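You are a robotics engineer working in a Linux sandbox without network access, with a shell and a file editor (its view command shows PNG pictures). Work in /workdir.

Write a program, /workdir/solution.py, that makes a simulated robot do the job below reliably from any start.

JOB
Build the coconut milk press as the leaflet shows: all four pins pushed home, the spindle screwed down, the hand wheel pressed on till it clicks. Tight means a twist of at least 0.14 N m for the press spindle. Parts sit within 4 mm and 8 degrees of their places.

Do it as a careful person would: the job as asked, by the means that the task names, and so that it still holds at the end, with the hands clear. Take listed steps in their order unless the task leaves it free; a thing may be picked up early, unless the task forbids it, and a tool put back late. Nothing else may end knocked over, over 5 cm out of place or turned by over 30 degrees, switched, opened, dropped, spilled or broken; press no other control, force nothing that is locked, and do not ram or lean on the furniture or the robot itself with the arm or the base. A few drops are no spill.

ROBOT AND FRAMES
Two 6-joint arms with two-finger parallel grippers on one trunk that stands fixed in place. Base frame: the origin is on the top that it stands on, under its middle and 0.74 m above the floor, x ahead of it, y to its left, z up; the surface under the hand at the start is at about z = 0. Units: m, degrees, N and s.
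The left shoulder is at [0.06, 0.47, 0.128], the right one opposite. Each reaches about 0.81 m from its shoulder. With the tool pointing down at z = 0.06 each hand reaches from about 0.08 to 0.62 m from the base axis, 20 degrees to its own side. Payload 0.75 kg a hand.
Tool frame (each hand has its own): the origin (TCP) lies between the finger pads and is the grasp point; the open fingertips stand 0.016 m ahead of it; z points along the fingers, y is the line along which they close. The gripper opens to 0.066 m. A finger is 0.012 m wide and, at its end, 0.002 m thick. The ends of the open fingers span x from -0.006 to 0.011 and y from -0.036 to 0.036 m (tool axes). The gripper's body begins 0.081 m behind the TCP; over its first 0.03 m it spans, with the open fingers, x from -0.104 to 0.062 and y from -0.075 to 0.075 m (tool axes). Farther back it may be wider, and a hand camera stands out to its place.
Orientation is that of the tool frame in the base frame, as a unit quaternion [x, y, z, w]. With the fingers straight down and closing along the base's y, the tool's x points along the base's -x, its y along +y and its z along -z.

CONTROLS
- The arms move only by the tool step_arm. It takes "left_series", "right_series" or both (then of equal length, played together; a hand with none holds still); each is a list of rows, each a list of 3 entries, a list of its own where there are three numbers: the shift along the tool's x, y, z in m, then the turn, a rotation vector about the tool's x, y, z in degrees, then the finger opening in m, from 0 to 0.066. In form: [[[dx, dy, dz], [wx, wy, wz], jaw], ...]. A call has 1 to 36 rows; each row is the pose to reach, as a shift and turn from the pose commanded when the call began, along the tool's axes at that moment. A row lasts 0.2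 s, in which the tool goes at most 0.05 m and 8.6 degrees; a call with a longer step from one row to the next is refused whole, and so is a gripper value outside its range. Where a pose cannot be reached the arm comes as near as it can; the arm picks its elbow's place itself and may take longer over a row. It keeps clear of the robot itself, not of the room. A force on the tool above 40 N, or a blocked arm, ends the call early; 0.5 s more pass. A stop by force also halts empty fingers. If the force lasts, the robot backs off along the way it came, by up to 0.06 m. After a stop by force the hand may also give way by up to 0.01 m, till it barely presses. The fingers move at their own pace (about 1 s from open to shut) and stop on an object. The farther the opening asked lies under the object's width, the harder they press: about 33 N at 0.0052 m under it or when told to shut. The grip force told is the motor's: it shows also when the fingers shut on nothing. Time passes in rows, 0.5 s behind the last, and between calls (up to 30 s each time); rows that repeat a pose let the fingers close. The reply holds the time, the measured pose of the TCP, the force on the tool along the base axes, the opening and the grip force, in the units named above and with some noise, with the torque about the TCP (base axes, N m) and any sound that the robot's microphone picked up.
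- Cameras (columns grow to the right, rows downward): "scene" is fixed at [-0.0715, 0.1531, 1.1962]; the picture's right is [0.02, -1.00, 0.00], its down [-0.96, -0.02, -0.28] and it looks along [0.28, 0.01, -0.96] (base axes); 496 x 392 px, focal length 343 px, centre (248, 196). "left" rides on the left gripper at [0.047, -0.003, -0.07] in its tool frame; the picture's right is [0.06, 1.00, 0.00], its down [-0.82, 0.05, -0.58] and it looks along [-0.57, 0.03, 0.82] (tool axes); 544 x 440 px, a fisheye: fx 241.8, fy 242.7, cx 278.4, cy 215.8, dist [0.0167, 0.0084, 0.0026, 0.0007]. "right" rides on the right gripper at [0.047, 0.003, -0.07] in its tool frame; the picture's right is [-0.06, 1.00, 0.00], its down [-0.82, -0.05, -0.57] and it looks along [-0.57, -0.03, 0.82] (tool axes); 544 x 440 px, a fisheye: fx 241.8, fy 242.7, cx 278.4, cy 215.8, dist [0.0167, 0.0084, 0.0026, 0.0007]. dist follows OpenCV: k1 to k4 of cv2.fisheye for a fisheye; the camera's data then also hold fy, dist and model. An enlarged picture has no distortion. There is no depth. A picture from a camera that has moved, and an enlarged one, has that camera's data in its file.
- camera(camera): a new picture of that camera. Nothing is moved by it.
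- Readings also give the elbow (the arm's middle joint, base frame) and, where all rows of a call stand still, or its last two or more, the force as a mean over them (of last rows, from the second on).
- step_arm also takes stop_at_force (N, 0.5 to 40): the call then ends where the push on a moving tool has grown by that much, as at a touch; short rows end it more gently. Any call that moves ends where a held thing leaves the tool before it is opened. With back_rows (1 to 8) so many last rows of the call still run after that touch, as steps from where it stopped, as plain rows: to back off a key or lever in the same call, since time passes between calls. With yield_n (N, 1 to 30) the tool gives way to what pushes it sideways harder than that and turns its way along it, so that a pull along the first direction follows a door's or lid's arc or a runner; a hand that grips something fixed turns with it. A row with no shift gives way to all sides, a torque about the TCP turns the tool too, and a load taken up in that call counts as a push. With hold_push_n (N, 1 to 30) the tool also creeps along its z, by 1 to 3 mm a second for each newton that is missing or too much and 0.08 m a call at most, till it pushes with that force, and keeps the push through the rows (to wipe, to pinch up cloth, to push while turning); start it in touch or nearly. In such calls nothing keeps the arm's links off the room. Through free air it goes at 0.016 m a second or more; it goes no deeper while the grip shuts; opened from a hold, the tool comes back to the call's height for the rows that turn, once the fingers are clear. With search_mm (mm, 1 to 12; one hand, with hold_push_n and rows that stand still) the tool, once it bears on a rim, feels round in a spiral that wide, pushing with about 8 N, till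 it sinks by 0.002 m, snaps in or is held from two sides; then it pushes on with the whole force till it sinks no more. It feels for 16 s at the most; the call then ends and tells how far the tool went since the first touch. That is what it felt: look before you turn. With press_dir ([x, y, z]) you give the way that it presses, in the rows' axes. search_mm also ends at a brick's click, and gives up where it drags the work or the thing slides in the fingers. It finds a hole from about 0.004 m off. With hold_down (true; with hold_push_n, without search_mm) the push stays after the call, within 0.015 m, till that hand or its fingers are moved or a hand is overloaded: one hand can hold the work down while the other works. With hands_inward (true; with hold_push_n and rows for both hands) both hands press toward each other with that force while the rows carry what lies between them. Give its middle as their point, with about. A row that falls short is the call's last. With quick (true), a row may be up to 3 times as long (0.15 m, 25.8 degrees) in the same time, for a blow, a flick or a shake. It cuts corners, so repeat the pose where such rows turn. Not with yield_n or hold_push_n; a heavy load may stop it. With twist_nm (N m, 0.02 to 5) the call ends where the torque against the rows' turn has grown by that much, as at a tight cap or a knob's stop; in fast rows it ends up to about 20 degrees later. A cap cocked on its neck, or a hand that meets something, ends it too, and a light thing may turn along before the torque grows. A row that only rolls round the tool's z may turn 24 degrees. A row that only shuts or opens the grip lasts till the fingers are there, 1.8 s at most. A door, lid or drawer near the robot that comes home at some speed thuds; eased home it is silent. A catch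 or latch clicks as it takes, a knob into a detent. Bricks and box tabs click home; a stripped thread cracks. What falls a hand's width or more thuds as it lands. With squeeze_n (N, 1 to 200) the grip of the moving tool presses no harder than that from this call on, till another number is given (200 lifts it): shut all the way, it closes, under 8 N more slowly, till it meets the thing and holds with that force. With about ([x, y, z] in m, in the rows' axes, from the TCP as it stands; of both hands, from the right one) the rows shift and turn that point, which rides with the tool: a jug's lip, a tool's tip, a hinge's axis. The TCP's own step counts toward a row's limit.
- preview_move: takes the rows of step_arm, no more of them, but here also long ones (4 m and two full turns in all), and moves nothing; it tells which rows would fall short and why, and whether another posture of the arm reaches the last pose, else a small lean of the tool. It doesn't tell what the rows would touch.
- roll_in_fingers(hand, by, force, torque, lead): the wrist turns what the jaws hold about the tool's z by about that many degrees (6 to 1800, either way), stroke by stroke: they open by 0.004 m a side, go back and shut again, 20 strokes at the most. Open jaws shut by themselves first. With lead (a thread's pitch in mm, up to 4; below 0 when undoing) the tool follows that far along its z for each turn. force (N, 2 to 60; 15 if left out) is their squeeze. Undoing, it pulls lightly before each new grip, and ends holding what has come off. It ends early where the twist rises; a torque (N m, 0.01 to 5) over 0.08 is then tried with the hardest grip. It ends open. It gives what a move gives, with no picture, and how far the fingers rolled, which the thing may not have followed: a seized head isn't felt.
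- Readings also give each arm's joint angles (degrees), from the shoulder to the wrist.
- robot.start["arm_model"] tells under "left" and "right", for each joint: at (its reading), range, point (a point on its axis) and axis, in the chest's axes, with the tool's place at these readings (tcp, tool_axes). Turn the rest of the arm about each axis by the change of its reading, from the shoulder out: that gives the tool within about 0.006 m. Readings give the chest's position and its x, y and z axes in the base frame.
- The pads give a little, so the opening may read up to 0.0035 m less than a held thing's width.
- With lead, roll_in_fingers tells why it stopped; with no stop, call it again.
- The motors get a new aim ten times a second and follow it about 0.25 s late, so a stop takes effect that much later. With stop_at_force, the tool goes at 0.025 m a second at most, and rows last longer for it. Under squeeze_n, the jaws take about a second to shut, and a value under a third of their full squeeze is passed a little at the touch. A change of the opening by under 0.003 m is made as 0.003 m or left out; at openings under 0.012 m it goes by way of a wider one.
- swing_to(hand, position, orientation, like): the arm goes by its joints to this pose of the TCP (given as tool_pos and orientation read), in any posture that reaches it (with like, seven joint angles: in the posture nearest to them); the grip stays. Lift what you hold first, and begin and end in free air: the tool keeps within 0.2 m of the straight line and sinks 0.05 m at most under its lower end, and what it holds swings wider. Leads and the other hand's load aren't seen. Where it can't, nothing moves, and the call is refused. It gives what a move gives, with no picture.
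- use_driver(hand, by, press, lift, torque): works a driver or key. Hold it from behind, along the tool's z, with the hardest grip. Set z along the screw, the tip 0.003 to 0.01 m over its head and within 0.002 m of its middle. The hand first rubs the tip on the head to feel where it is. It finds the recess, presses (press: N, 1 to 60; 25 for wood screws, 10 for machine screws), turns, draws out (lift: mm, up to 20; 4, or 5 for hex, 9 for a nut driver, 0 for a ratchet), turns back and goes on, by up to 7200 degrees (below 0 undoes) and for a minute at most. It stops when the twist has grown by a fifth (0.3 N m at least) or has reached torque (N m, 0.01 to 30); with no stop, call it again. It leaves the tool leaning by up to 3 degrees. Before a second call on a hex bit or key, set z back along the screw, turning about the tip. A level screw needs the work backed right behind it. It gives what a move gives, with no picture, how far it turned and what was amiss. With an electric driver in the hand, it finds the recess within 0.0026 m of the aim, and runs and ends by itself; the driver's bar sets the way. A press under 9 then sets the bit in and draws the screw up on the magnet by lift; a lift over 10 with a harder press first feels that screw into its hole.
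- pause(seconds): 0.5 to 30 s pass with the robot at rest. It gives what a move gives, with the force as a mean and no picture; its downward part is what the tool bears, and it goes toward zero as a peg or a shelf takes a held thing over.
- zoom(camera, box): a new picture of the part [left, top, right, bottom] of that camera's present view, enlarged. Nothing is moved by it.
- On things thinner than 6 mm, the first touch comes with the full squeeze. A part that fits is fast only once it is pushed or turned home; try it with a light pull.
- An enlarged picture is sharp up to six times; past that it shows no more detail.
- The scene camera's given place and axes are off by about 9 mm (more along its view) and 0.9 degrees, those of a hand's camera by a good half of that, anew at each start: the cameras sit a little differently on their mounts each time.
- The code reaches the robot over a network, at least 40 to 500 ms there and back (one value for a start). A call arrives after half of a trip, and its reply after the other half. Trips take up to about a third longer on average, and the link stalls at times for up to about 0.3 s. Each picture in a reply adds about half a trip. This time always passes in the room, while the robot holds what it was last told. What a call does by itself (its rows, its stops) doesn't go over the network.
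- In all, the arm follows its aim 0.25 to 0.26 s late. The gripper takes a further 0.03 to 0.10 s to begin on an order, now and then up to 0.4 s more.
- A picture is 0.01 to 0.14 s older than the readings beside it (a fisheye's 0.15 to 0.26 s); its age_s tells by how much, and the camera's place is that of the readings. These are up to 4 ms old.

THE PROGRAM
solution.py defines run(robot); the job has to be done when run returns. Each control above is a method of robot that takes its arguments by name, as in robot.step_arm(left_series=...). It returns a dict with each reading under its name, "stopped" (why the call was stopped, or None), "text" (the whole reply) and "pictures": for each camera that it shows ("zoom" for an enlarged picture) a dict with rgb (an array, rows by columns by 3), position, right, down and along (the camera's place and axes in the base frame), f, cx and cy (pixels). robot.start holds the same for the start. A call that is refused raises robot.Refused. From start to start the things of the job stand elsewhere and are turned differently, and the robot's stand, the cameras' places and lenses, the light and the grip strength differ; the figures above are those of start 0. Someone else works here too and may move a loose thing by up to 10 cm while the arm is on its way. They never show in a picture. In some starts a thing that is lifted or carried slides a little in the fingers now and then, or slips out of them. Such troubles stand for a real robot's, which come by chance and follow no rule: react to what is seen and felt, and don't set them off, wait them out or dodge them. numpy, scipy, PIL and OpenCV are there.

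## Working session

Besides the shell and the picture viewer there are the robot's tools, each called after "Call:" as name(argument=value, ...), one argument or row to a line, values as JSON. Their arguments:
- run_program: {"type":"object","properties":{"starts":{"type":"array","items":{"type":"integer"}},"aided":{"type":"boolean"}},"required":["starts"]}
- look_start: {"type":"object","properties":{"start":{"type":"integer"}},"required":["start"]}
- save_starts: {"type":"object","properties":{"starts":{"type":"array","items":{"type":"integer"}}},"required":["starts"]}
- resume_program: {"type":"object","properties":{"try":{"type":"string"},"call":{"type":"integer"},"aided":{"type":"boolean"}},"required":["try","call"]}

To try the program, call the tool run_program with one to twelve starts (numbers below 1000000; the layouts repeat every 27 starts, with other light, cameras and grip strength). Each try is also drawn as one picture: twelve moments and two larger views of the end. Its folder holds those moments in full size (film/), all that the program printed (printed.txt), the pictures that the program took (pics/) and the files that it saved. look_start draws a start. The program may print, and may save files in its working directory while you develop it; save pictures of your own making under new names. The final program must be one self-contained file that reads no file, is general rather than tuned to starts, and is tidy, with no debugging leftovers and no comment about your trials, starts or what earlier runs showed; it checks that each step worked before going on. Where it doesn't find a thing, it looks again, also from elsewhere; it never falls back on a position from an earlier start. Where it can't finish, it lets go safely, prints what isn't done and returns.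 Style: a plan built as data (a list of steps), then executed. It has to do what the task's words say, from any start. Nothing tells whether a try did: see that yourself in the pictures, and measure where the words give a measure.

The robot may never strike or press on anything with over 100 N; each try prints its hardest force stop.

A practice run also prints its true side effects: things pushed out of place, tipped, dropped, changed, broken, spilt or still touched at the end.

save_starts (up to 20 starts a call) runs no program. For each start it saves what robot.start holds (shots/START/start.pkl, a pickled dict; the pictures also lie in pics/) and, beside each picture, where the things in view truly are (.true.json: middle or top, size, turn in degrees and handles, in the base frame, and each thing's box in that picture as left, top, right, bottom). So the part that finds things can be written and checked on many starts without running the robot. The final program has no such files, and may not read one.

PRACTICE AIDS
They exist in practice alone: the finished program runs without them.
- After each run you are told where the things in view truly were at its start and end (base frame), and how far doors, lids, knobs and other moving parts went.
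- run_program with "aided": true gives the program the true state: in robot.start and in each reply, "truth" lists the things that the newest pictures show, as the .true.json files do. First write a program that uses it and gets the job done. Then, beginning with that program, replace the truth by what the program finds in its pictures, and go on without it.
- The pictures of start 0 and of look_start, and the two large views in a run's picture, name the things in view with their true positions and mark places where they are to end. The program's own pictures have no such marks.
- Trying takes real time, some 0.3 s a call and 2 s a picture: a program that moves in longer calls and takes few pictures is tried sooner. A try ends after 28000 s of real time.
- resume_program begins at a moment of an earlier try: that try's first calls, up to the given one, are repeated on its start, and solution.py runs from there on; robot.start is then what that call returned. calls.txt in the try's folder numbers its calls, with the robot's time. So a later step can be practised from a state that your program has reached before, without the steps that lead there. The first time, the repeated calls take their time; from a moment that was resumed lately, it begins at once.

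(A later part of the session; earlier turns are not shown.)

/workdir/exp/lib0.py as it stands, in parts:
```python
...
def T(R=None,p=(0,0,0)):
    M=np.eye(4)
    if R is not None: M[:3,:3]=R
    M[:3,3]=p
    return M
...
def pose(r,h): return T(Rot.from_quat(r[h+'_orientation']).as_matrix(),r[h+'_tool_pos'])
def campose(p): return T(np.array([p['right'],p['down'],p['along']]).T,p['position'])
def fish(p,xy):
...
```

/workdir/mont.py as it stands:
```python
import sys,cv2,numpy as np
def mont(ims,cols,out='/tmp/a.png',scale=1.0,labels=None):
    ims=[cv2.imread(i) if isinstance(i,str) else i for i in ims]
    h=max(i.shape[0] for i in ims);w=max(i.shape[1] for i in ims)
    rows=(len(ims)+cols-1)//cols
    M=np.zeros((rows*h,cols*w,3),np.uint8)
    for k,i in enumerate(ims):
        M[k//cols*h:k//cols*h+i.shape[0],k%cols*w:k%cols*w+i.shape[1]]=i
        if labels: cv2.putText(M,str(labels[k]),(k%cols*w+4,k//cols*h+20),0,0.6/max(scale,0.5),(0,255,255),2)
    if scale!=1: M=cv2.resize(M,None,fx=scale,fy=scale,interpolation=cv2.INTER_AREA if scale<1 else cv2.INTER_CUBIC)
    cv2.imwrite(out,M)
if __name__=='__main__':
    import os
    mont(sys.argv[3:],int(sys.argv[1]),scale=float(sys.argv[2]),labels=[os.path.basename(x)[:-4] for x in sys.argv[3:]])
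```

View /tmp/a.png

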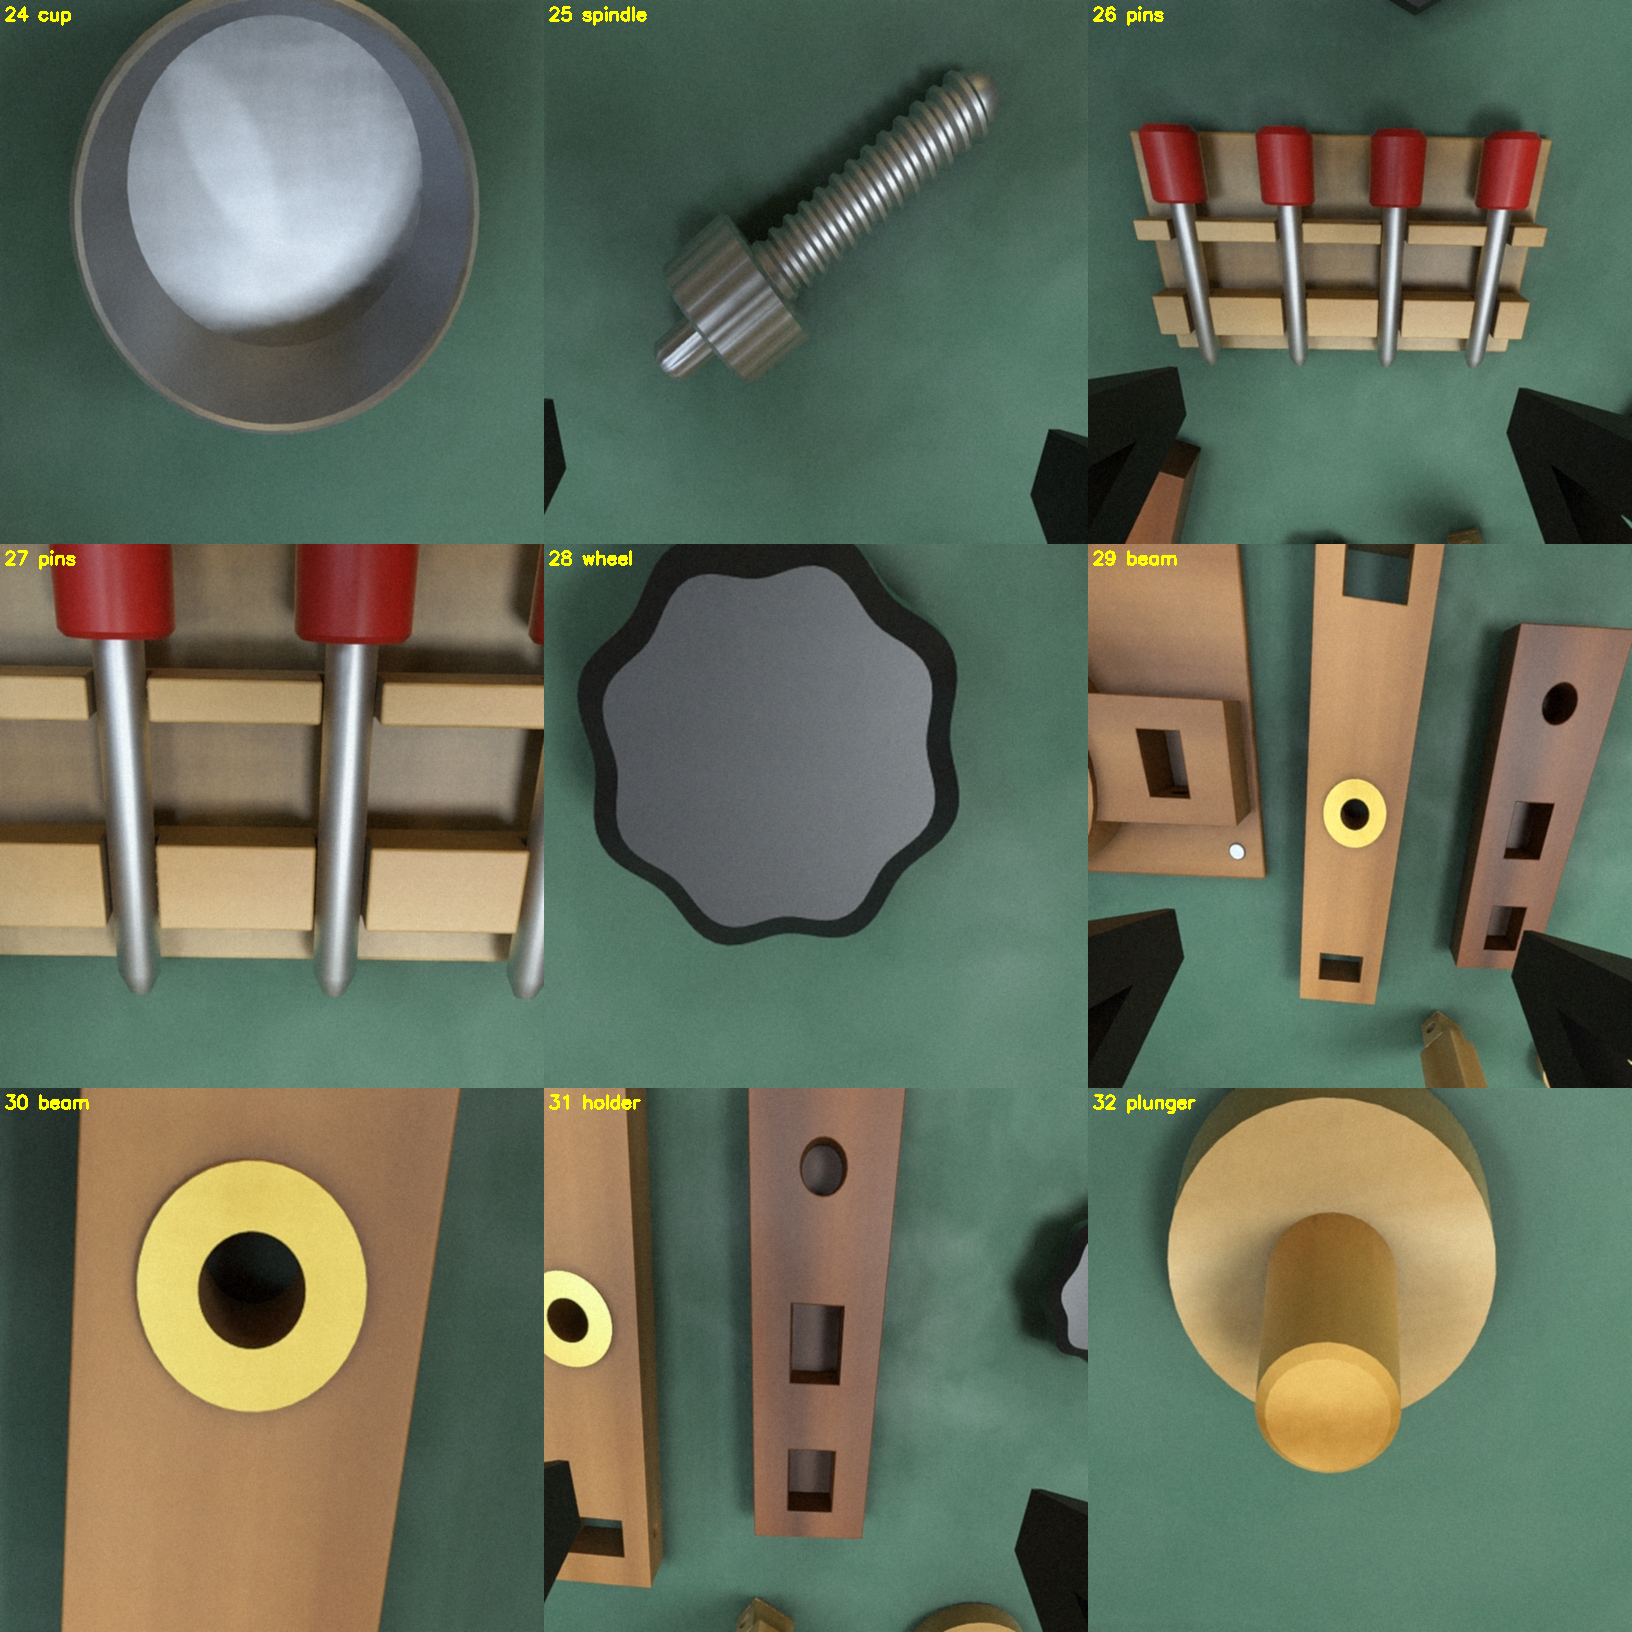

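View /tmp/b.png

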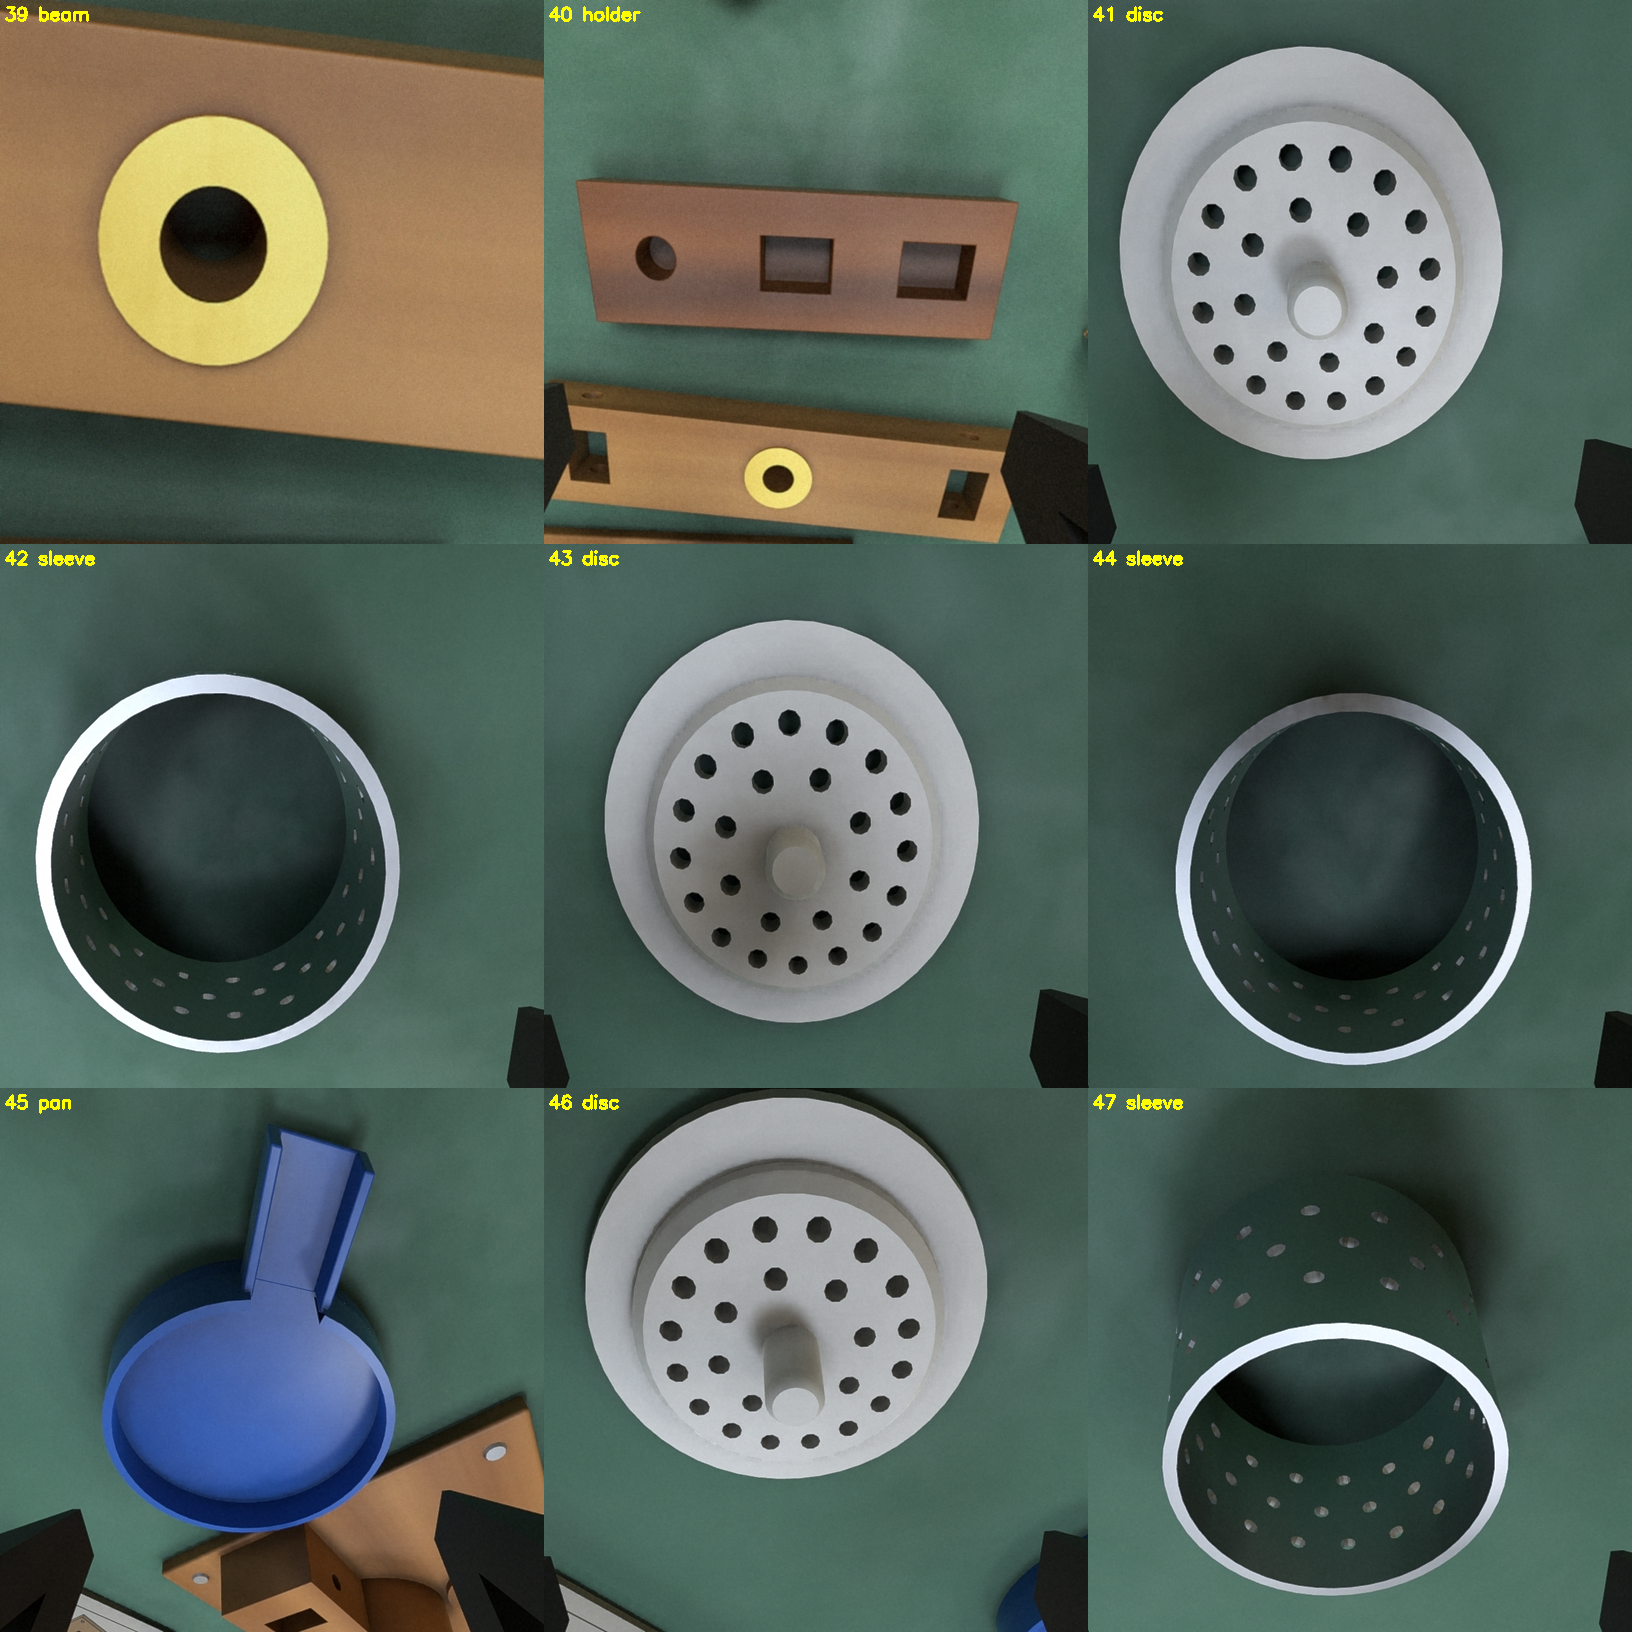

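```bash
cd /workdir; python3 -c "
import pickle,mont
L=pickle.load(open('data/geo0.pkl','rb'))
def m(idx,out):mont.mont([L[i]['pic']['rgb'][:,:,::-1] for i in idx],3,out,1,[f'{i} {L[i][\"tag\"]}' for i in idx])
m([0,6,7,16,20,48],'/tmp/a.png')
"
```

```text
(no output)
```

View /tmp/a.png

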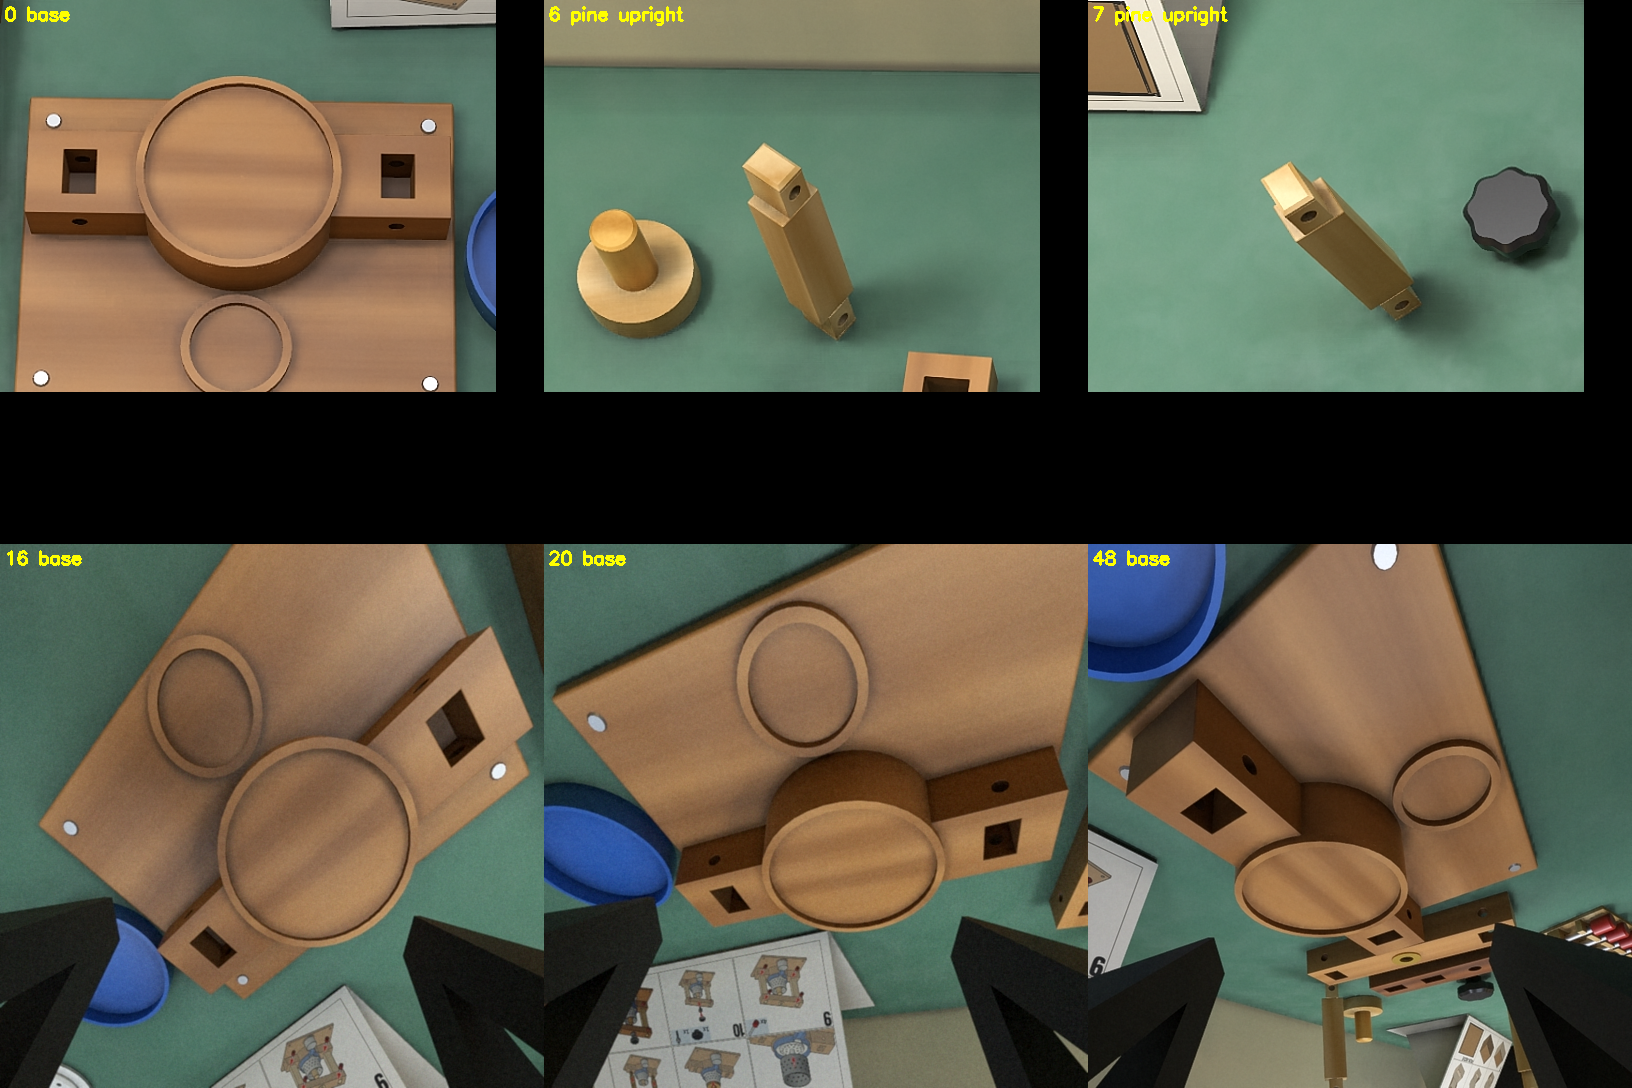

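```bash
cd /workdir; cat > src/a_geom.py <<'E'
import numpy as np
import cv2
from scipy.spatial.transform import Rotation

MM = 0.001
EX, EY, EZ = np.eye(3)


# ---------------------------------------------------------------- frames

def rot(vector):
    """The rotation matrix of a rotation vector in radians."""
    return cv2.Rodrigues(np.asarray(vector, float))[0]


def rotvec(matrix):
    return Rotation.from_matrix(matrix[:3, :3]).as_rotvec()


def frame(rotation=None, place=(0, 0, 0)):
    result = np.eye(4)
    if rotation is not None:
        result[:3, :3] = rotation
    result[:3, 3] = place
    return result


def shift(x=0.0, y=0.0, z=0.0):
    return frame(None, (x, y, z))


def turn(axis, degrees):
    return frame(rot(np.asarray(axis, float) * np.radians(degrees)))


def twist(six):
    """The frame of a shift (m) and a rotation vector (radians)."""
    return frame(rot(six[3:6]), six[:3])


def untwist(pose):
    return np.r_[pose[:3, 3], rotvec(pose)]


def inv(pose):
    return frame(pose[:3, :3].T, -pose[:3, :3].T @ pose[:3, 3])


def carry(pose, points):
    return np.asarray(points, float) @ pose[:3, :3].T + pose[:3, 3]


def unit(vector):
    vector = np.asarray(vector, float)
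    return vector / (np.linalg.norm(vector, axis=-1, keepdims=True) + 1e-12)


def norm(vector):
    return float(np.linalg.norm(vector))


def angle(a, b):
    """The angle between two directions in degrees."""
    return float(np.degrees(np.arccos(np.clip(unit(a) @ unit(b), -1, 1))))


def wrap(degrees, period=360.0):
    return (degrees + period / 2) % period - period / 2


def heading(vector):
    return float(np.degrees(np.arctan2(vector[1], vector[0])))


def swing(a, b):
    """The shortest rotation that takes direction a to direction b."""
    axis = np.cross(unit(a), unit(b))
    if norm(axis) < 1e-9:
        axis = np.cross(a, EX if abs(unit(a)[0]) < 0.9 else EY)
    return rot(unit(axis) * np.radians(angle(a, b)))


def blend(a, b, part):
    return frame(a[:3, :3] @ rot(rotvec(inv(a) @ b) * part), a[:3, 3] + (b[:3, 3] - a[:3, 3]) * part)


def gap(a, b):
    """How far two frames lie apart: metres and degrees."""
    return norm(a[:3, 3] - b[:3, 3]), float(np.degrees(norm(rotvec(inv(a) @ b))))
E
cat > exp/fw.py <<'E'
# shape-fitting framework (development only)
import sys,pickle
sys.path.insert(0,'/workdir/src'); sys.path.insert(0,'/workdir')
from a_geom import *
import mont
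from scipy.spatial import ConvexHull
COUNT={'i':0,'n':None}
def count(length,pitch):
    c=COUNT
    if c['i']>=len(c['n']): c['n'].append(max(2,int(round(length/pitch))))
    c['i']+=1
    return c['n'][c['i']-1]
class Solid:
    def __init__(s,n,d,p,t,cone=None): s.n,s.d,s.p,s.t,s.cone=n,d,p,t,cone
    def moved(s,M):
        R=M[:3,:3]; n=s.n@R.T
        return Solid(n,s.d+n@M[:3,3],carry(M,s.p),s.t@R.T,s.cone and (M@s.cone[0],)+s.cone[1:])
def loft(lo,hi,z0,z1,pitch=1.5,edges=True):
    lo=np.c_[lo,np.full(len(lo),z0)]; hi=np.c_[hi,np.full(len(hi),z1)]
    n=unit(np.cross(np.roll(lo,-1,0)-lo+np.roll(hi,-1,0)-hi,hi-lo)); d=(n*lo).sum(1)
    P=[np.zeros((0,3))];Tn=[np.zeros((0,3))]
    if edges:
        for A,B in((lo,np.roll(lo,-1,0)),(hi,np.roll(hi,-1,0)),(lo,hi)):
            for a,b in zip(A,B):
                k=count(norm(b-a),pitch); P.append(a+np.outer((np.arange(k)+.5)/k,b-a)); Tn.append(np.tile(unit(b-a),(k,1)))
    return Solid(np.vstack([n,-EZ,EZ]),np.r_[d,-z0,z1],np.vstack(P),np.vstack(Tn))
def rect(x0,x1,y0,y1): return np.array([[x0,y0],[x1,y0],[x1,y1],[x0,y1]],float)
def box(x0,x1,y0,y1,z0,z1): return loft(rect(x0,x1,y0,y1),rect(x0,x1,y0,y1),z0,z1)
def cone(r0,r1,z0,z1,x=0,y=0,pitch=1.5):
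    a=np.arange(40)*np.pi/20; c=np.c_[np.cos(a),np.sin(a)]
    s=loft(c*r0,c*r1,z0,z1,edges=False); P=[];Tn=[]
    for r,z in((r0,z0),(r1,z1)):
        k=max(16,count(2*np.pi*r,pitch)); a=np.arange(k)*2*np.pi/k
        P.append(np.c_[r*np.cos(a),r*np.sin(a),np.full(k,z)]); Tn.append(np.c_[-np.sin(a),np.cos(a),0*a])
    s.p,s.t=np.vstack(P),np.vstack(Tn); s.cone=(np.eye(4),r0,r1,z0,z1,count(z1-z0,pitch))
    return s.moved(shift(x,y))
def cyl(r,z0,z1,x=0,y=0): return cone(r,r,z0,z1,x,y)
def xcyl(r,x0,x1,y,z): return cyl(r,x0,x1).moved(shift(0,y,z)@turn(EY,90))
def ycyl(r,y0,y1,x,z): return cyl(r,y0,y1).moved(shift(x,0,z)@turn(EX,-90))
class Shape:
    def __init__(s,pos,neg=(),mask=None):
        s.pos,s.neg=list(pos),list(neg); al=s.pos+s.neg
        s.p=np.vstack([a.p for a in al]); s.t=np.vstack([a.t for a in al])
        if mask is None:
            u=unit(np.cross(s.t,[.31,.57,.76])); v=np.cross(s.t,u); a=(np.arange(24)+.5)*np.pi/12
            q=s.p[:,None]+0.45*(u[:,None]*np.cos(a)[:,None]+v[:,None]*np.sin(a)[:,None])
            k=s.inside(q.reshape(-1,3)).reshape(-1,24).sum(1)
            mask=(k>1)&(k<23)&(abs(k-12)>1)
        s.mask=mask; s.p=s.p[mask]; s.t=s.t[mask]
    def inside(s,q):
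        f=lambda L:np.any([(q@a.n.T<=a.d+1e-6).all(1) for a in L],0) if L else np.zeros(len(q),bool)
        return f(s.pos)&~f(s.neg)
    def blocked(s,p,eye,eps=0.25):
        d=eye-p
        def span(a,e):
            num=a.d+e-p@a.n.T; den=d@a.n.T; den=np.where(abs(den)<1e-9,1e-9,den); t=num/den
            return np.where(den<0,t,-9).max(1),np.where(den>0,t,9).min(1)
        H=[span(a,eps) for a in s.neg]; out=np.zeros(len(p),bool)
        for a in s.pos:
            t0,t1=span(a,-eps); t0=np.maximum(t0,0); t1=np.minimum(t1,1)
            for _ in range(2):
                for h0,h1 in H: t0=np.where((h0<=t0)&(t0<h1),h1,t0)
            out|=t0<t1
        return out
    def outline(s,eye):
        P=[s.p];Tn=[s.t]
        for a in s.pos:
            if a.cone:
                M,r0,r1,z0,z1,k=a.cone; e=carry(inv(M),eye); re=r0+(r1-r0)*(e[2]-z0)/(z1-z0)
                c=np.arccos(np.clip(re/np.hypot(*e[:2]),-1,1))
                for sg in(-1,1):
                    w=np.arctan2(e[1],e[0])+sg*c; u=np.array([np.cos(w),np.sin(w),0]); A=u*r0+EZ*z0;B=u*r1+EZ*z1
                    P.append(carry(M,A+np.outer((np.arange(k)+.5)/k,B-A))); Tn.append(np.tile(M[:3,:3]@unit(B-A),(k,1)))
        return np.vstack(P),np.vstack(Tn)
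class Pic:
    def __init__(s,p):
        s.rgb=p['rgb']; s.f=p['f']; s.c=np.array([p['cx'],p['cy']])-0.5
        U,_,V=np.linalg.svd(np.array([p['right'],p['down'],p['along']]).T)
        s.pose=frame(U@V,np.array(p['position'])*1000)
        s.im=cv2.GaussianBlur(s.rgb.astype(np.float32),(0,0),0.8); s.valid=None
    def proj(s,q): return q[:,:2]/np.maximum(q[:,2:],1e-3)*s.f+s.c
    def ground(s,uv,z):
        d=s.pose[:3,:3]@np.r_[(np.array(uv)-s.c)/s.f,1]; return s.pose[:3,3]+d*(z-s.pose[2,3])/d[2]
def profile(pic,u,n,R,w=2):
    k=np.arange(-R-2,R+3); t=np.c_[-n[:,1],n[:,0]]; acc=0
    for j in range(-w,w+1):
        xy=(u+t*j*1.2)[:,None]+n[:,None]*k[:,None]
        acc=acc+cv2.remap(pic.im,xy[...,0].astype(np.float32),xy[...,1].astype(np.float32),cv2.INTER_LINEAR,borderMode=cv2.BORDER_REPLICATE)
    acc/=2*w+1
    return np.linalg.norm(acc[:,2:]-acc[:,:-2],axis=2)/2
def match(pic,u,n,R,thr=2.5):
    g=profile(pic,u,n,R); c=g[:,1:-1]; k=np.arange(-R,R+1)
    pk=(c>=g[:,:-2])&(c>g[:,2:])&(c>thr)
    sc=np.where(pk,np.minimum(c,15)**0.7*np.exp(-(k/R)**2*1.5),0); i=sc.argmax(1); r=np.arange(len(u))
    a,b,c=g[r,i],g[r,i+1],g[r,i+2]
    return k[i]+np.clip(0.5*(a-c)/(a-2*b+c-1e-9),-1,1),sc[r,i]>0,b
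def visible(pic,shape,M,occ=()):
    eye=inv(M)[:3,3]; p,t=shape.outline(eye); q=carry(M,p); u=pic.proj(q); d=pic.proj(q+0.01*t@M[:3,:3].T)-u
    h,w=pic.rgb.shape[:2]
    ok=(q[:,2]>5)&(u[:,0]>4)&(u[:,0]<w-5)&(u[:,1]>4)&(u[:,1]<h-5)&(np.linalg.norm(d,axis=1)>0.25*0.01*pic.f/q[:,2])
    i=np.where(ok)[0]; i=i[~shape.blocked(p[i],eye)]
    if pic.valid is not None: i=i[pic.valid[u[i,1].astype(int),u[i,0].astype(int)]]
    d=unit(d[i]); return i,u[i],np.c_[-d[:,1],d[:,0]]
def build(fn,par,ref=None):
    COUNT['i']=0; COUNT['n']=ref.counts if ref else []
    r=fn(**par); s=Shape(*r,mask=ref.mask if ref else None); s.counts=COUNT['n']; return s
def draw(pic,shape,M,col=(0,0,255),im=None,k=1):
    if im is None: im=cv2.resize(pic.rgb[:,:,::-1],None,fx=k,fy=k,interpolation=cv2.INTER_CUBIC)
    i,u,n=visible(pic,shape,M)
    for a in u: cv2.circle(im,tuple(np.round(((a+.5)*k-.5)*16).astype(int)),12,col,-1,cv2.LINE_AA,4)
    return im
def bundle(fn,par,free,pics,Ms,Rs=(12,8,6,4,3,2,2),sig=3.0,prior=(10,0.03),show=True,psig=None):
    """Ms: camera<-part; every view has its own pose, weakly held to where it starts"""
    par=dict(par); p0=dict(par); Ms=[m.copy() for m in Ms]; acc=[np.zeros(6) for _ in Ms]; nf=len(free)
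    for R in Rs:
        sh=build(fn,par); ds=[build(fn,{**par,k:par[k]+0.01},sh) for k in free]
        blocks=[]
        for pic,M in zip(pics,Ms):
            i,u,n=visible(pic,sh,M)
            if len(i)<5: blocks.append((np.zeros((0,nf+6)),np.zeros(0))); continue
            off,ok,g=match(pic,u,n,R); i,u,n,off=i[ok],u[ok],n[ok],off[ok]
            eye=inv(M)[:3,3]; p=sh.outline(eye)[0][i]
            J=[((pic.proj(carry(M,d.outline(eye)[0][i]))-u)*n).sum(1)/0.01 for d in ds]
            for k in range(6):
                e=np.zeros(6); e[k]=0.01 if k<3 else 1e-4
                J.append(((pic.proj(carry(M@twist(e),p))-u)*n).sum(1)/e[k])
            blocks.append((np.array(J).T,off))
        N=nf+6*len(Ms); x=np.zeros(N)
        for it in range(6):
            H=np.zeros((N,N)); b=np.zeros(N)
            for j,(J,off) in enumerate(blocks):
                ix=np.r_[np.arange(nf),nf+6*j+np.arange(6)]; r=off-J@x[ix]
                c=max(0.5,R/(2+it)); w=1/(1+(r/c)**2)**2/c**2/5
                H[np.ix_(ix,ix)]+=J.T@(J*w[:,None]); b[ix]+=J.T@(w*off)
                W=1/np.repeat(prior,3)**2; H[ix[nf:],ix[nf:]]+=W; b[ix[nf:]]-=W*acc[j]
            for k,name in enumerate(free): H[k,k]+=1/sig**2; b[k]-=(par[name]-p0[name])/sig**2
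            x=np.linalg.solve(H,b)
        for k,name in enumerate(free): par[name]+=x[k]
        for j in range(len(Ms)): Ms[j]=Ms[j]@twist(x[nf+6*j:nf+6*j+6]); acc[j]+=x[nf+6*j:nf+6*j+6]
    if show:
        sd=np.sqrt(np.diag(np.linalg.inv(H)))
        print(' '.join(f'{k}={par[k]:.2f}({sd[i]:.2f})' for i,k in enumerate(free)))
        print('n/mad',[(len(o),round(float(np.median(abs(o))),2)) for J,o in blocks if len(o)])
    return par,Ms
def coarse(pic,shape,M,R=60,scales=(0.94,1,1.06),rolls=(-3,0,3)):
    """best image shift for the projected edges"""
    gx=cv2.Sobel(pic.im,-1,1,0)/8; gy=cv2.Sobel(pic.im,-1,0,1)/8
    maps=[]
    for a in np.arange(12)*np.pi/12:
        g=np.linalg.norm(gx*np.cos(a)+gy*np.sin(a),axis=2); o=np.linalg.norm(-gx*np.sin(a)+gy*np.cos(a),axis=2)
        m=np.clip(g-2*o-1,0,8)/8; m=cv2.GaussianBlur(cv2.dilate(m.astype(np.float32),np.ones((3,3))),(0,0),1.5)
        maps.append(np.pad(m,R))
    best=(-1,)
    for s in scales:
      for ro in rolls:
        M1=M@turn(EZ,ro); M1[:3,3]*=s
        i,u,n=visible(pic,shape,M1); acc=np.zeros((2*R+1,2*R+1))
        if len(i)<5: continue
        k=np.round(np.arctan2(n[:,1],n[:,0])/np.pi*12).astype(int)%12
        for (x,y),kk in zip(np.round(u).astype(int),k): acc+=maps[kk][y:y+2*R+1,x:x+2*R+1]
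        acc/=len(i); j=np.unravel_index(acc.argmax(),acc.shape)
        if acc[j]>best[0]: best=(acc[j],M1,np.array(j[::-1])-R)
    sc,M1,d=best; c=M1[:3,3]; c2=c+np.r_[d*c[2]/pic.f,0]
    return frame(swing(c,c2))@M1
def nofinger(pic):
    dark=(pic.im.max(2)<48).astype(np.uint8); dark=cv2.morphologyEx(dark,cv2.MORPH_OPEN,np.ones((9,9)))
    n,lab=cv2.connectedComponents(dark); keep=set(np.r_[lab[-1],lab[:,0],lab[:,-1]])-{0}
    pic.valid=cv2.dilate(np.isin(lab,list(keep)).astype(np.uint8),np.ones((15,15)))==0
E
cat > /tmp/t.py <<'E'
import sys; sys.path.insert(0,'/workdir/exp')
from fw import *
L=pickle.load(open('/workdir/data/geo0.pkl','rb'))
p=Pic(L[0]['pic'])
for n,uv,z in [('plate bl',(31,98),10),('plate br',(452,104),10),('screw',(53,121),10),('screw',(428,126),10),('screw',(41,378),10),('screw',(430,384),10),('ped l',(136,171),50),('ped r',(342,171),50),('ped f',(239,266),50),('ped b',(239,76),50),('in l',(144,171),50),('blk fl',(25,212),42),('blk fr',(451,218),42),('blk br',(452,137),42),('blk foot',(30,234),10),('m',(63,149),42),('m',(96,193),42),('m',(382,153),42),('m',(414,198),42),('ring l',(180,347),14),('ring r',(292,347),14),('ring in',(190,347),14),('ped foot',(238,290),10)]:
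    print(n,p.ground(uv,z).round(1))
E
python3 /tmp/t.py
```

```text
plate bl [424.3 303.1  10. ]
plate br [426.1  58.8  10. ]
screw [410.3 289.6  10. ]
screw [412.1  72.7  10. ]
screw [255.9 288.6  10. ]
screw [257.4  71.1  10. ]
ped l [365.3 237.4  50. ]
ped r [367.9 123.1  50. ]
ped f [311.  178.8  50. ]
ped b [423.6 181.8  50. ]
in l [365.4 233.   50. ]
blk fl [342.6 298.8  42. ]
blk fr [344.5  61.9  42. ]
blk br [392.7  61.3  42. ]
blk foot [340.9 299.3  10. ]
m [380.6 279.5  42. ]
m [354.7 259.8  42. ]
m [382.2 100.6  42. ]
m [355.8  82.5  42. ]
ring l [274.6 211.3  14. ]
ring r [276.  148.7  14. ]
ring in [274.7 205.7  14. ]
ped foot [310.1 179.8  10. ]
```

```bash
cd /workdir; cat > exp/fit_base.py <<'E'
import sys; sys.path.insert(0,'/workdir/exp')
from fw import *
L=pickle.load(open('/workdir/data/geo0.pkl','rb'))
def base(x0,x1,hw,zp,bx,by,zb,rp,ri,zt,zf,cx,ro,rc,zr,my,ma,mb,zm,zh,rh,sx0,sx1,sy,rs,zs):
    pos=[box(x0,x1,-hw,hw,0,zp),box(-bx,bx,-by,by,zp,zb),cyl(rp,zp,zt),cyl(ro,zp,zr,cx)]+[cyl(rs,zp,zs,x,y) for x in(sx0,sx1) for y in(-sy,sy)]
    neg=[cyl(ri,zf,zt),cyl(rc,zp,zr,cx)]
    for y in(-my,my): neg+=[box(-ma,ma,y-mb,y+mb,zm,zb),xcyl(rh,-bx,-ma,y,zh),xcyl(rh,ma,bx,y,zh)]
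    return pos,neg
par=dict(x0=-123,x1=58,hw=122,zp=8,bx=25,by=119,zb=42,rp=57,ri=53,zt=52,zf=47,cx=-91,ro=31.5,rc=26,zr=13,my=90,ma=13.5,mb=9.5,zm=12,zh=27,rh=4.5,sx0=-110,sx1=44,sy=109,rs=4,zs=9.5)
B=shift(366.6,180,0)@turn(EZ,0.5)
ids=[0,16,17,18,19,20,21,22,23,48]
pics=[Pic(L[i]['pic']) for i in ids]
for p in pics[1:]: nofinger(p)
sh=build(base,par)
Ms=[coarse(p,sh,inv(p.pose)@B) for p in pics]
_,Ms=bundle(base,par,[],pics,Ms,Rs=(14,10,8))
free=[k for k in par if k not in('my',)]
par,Ms=bundle(base,par,free,pics,Ms,Rs=(10,8,6,6,4,4,3,3,2,2))
sh=build(base,par)
for i,p,M in zip(ids,pics,Ms):
    W=p.pose@M; print(i,W[:3,3].round(1),np.degrees(rotvec(W)).round(2))
mont.mont([draw(p,sh,M) for p,M in zip(pics,Ms)][::2]+[draw(pics[-1],sh,Ms[-1])],3)
pickle.dump((par,Ms),open('/workdir/data/base_fit.pkl','wb'))
E
time python3 exp/fit_base.py
```

```text
n/mad [(2091, 0.84), (2054, 1.4), (2001, 1.39), (1806, 1.07), (2080, 1.27), (1825, 1.84), (1733, 1.85), (1970, 1.27), (1878, 2.05), (2104, 1.73)]
x0=-121.99(0.08) x1=60.99(0.06) hw=124.00(0.05) zp=7.65(0.34) bx=24.90(0.02) by=119.78(0.04) zb=43.53(0.34) rp=57.92(0.02) ri=53.34(0.02) zt=48.74(0.34) zf=43.87(0.34) cx=-92.99(0.04) ro=31.44(0.02) rc=26.41(0.02) zr=12.83(0.34) ma=13.39(0.03) mb=9.45(0.03) zm=8.12(0.38) zh=29.12(0.35) rh=4.23(0.06) sx0=-111.98(0.07) sx1=45.99(0.11) sy=109.99(0.07) rs=3.76(0.03) zs=9.29(0.37)
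n/mad [(2110, 0.12), (2040, 0.15), (1944, 0.13), (1852, 0.19), (1934, 0.14), (1844, 0.14), (1222, 0.97), (1897, 0.13), (1437, 0.79), (1839, 0.13)]
0 [372.  181.2 -13.8] [0.04 1.37 0.42]
16 [382.7 191.8   7.7] [0.09 1.29 0.92]
17 [381.6 186.6   7.5] [0.26 1.44 0.93]
18 [387.  195.2   7.5] [-0.17  1.25  0.94]
19 [382.7 192.5   2.1] [-0.09  1.48  1.07]
20 [384.6 194.7  -0.8] [0.29 1.12 1.71]
21 [390.4 193.6   8.4] [ 1.43 -2.44  3.36]
22 [382.8 184.7   7.4] [0.29 1.52 0.91]
23 [392.7 196.   11.7] [ 1.58 -2.88  3.83]
48 [399.6 188.4   6.2] [ 0.11 -1.93 -0.78]
real	0m13.970s
user	0m16.510s
sys	0m0.475s
```

View /tmp/a.png

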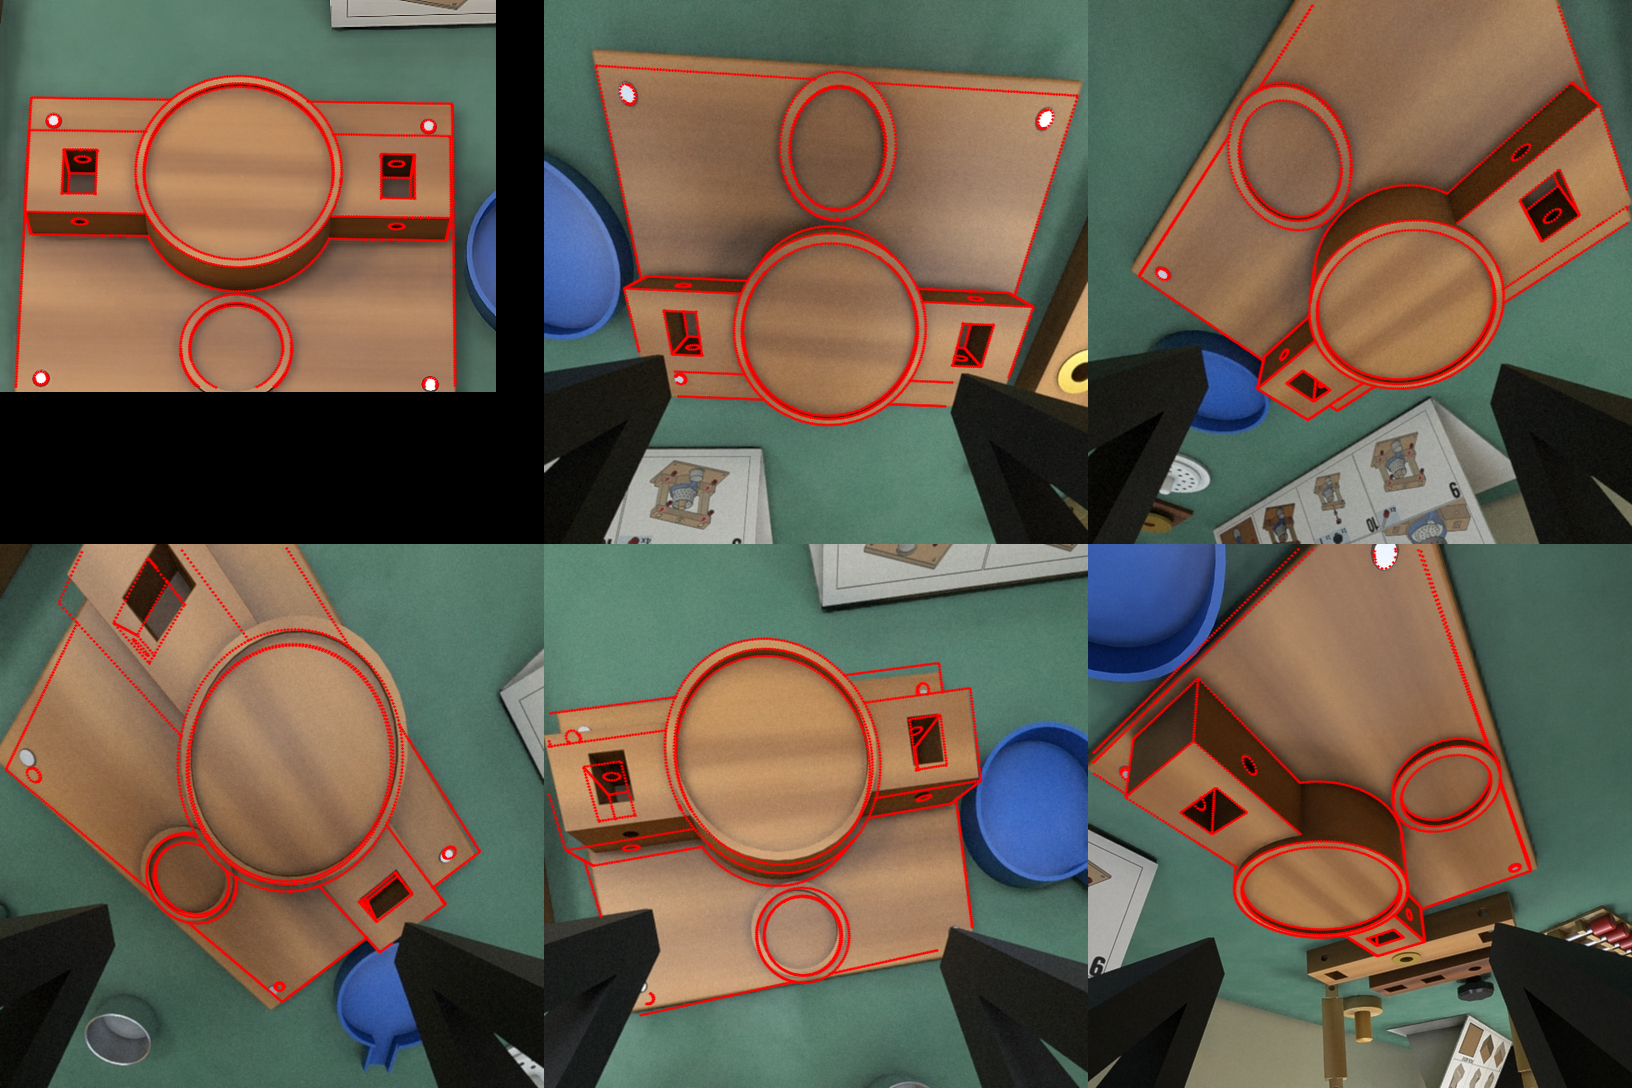

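```bash
cd /workdir; cat >> exp/fw.py <<'E'
def score(pic,sh,M):
    i,u,n=visible(pic,sh,M)
    if len(i)<5: return 0
    off,ok,g=match(pic,u,n,2); return float((ok&(abs(off)<1.0)).mean())
def multi(fn,par,pic,M,N=8,Rs=(16,12,8,5,3),R=60,ang=0.05,seed=0):
    sh=build(fn,par); rng=np.random.default_rng(seed); best=(-1,None)
    for k in range(N):
        M1=M@twist(np.r_[0,0,0,rng.normal(size=3)*ang*(k>0)])
        M1=coarse(pic,sh,M1,R=R,rolls=(0,),scales=(0.93,0.965,1,1.035,1.07))
        M1=bundle(fn,par,[],[pic],[M1],Rs=Rs,show=False)[1][0]; s=score(pic,sh,M1)
        if s>best[0]: best=(s,M1)
        if s>0.75: break
    return best[1]
E
sed -i 's/x0=-123,x1=58,hw=122,zp=8,bx=25,by=119,zb=42,rp=57,ri=53,zt=52,zf=47,cx=-91,ro=31.5,rc=26,zr=13,my=90,ma=13.5,mb=9.5,zm=12,zh=27,rh=4.5,sx0=-110,sx1=44,sy=109,rs=4,zs=9.5/x0=-127,x1=61,hw=124,zp=8,bx=25,by=120,zb=44,rp=58,ri=53.4,zt=49,zf=44,cx=-93,ro=31.5,rc=26.4,zr=13,my=90,ma=13.4,mb=9.4,zm=8,zh=29.5,rh=4.3,sx0=-112,sx1=46,sy=110,rs=3.8,zs=9.5/; s/^Ms=\[coarse.*/Ms=[multi(base,par,p,inv(p.pose)@B) for p in pics]/; /^_,Ms=/d; s/Rs=(10,8,6,6,4,4,3,3,2,2)/Rs=(5,4,4,3,3,2,2)/; s/^mont.mont.*/mont.mont([draw(pics[i],sh,Ms[i]) for i in (5,6,9)],3)/' exp/fit_base.py; time python3 exp/fit_base.py
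```

```text
x0=-127.54(0.05) x1=61.03(0.05) hw=124.08(0.05) zp=8.65(0.21) bx=24.88(0.02) by=119.80(0.04) zb=44.62(0.21) rp=57.92(0.02) ri=53.34(0.02) zt=49.85(0.20) zf=44.94(0.21) cx=-93.00(0.04) ro=31.42(0.02) rc=26.42(0.02) zr=14.02(0.20) ma=13.40(0.03) mb=9.46(0.02) zm=9.23(0.26) zh=30.17(0.23) rh=4.22(0.06) sx0=-112.02(0.06) sx1=45.94(0.10) sy=109.98(0.07) rs=3.75(0.03) zs=10.48(0.24)
n/mad [(2112, 0.12), (2150, 0.14), (2105, 0.14), (1963, 0.17), (2131, 0.15), (2043, 0.17), (1977, 0.19), (2013, 0.14), (2207, 0.14), (2138, 0.16)]
0 [372.1 181.2 -15.2] [0.04 1.33 0.42]
16 [382.7 191.8   6.5] [0.09 1.25 0.92]
17 [381.6 186.6   6.3] [0.21 1.42 0.91]
18 [387.  195.1   6.4] [-0.18  1.19  0.94]
19 [382.6 192.6   1.1] [-0.04  1.52  1.07]
20 [384.5 194.7  -1.8] [0.29 1.13 1.68]
21 [392.4 194.3   6.3] [-0.21  1.33  0.94]
22 [382.8 184.7   6.3] [0.27 1.49 0.9 ]
23 [396.8 194.6   4.3] [-0.09  1.38  1.47]
48 [399.8 188.6   5. ] [ 0.15 -1.99 -0.77]
real	0m28.719s
user	0m41.155s
sys	0m2.890s
```

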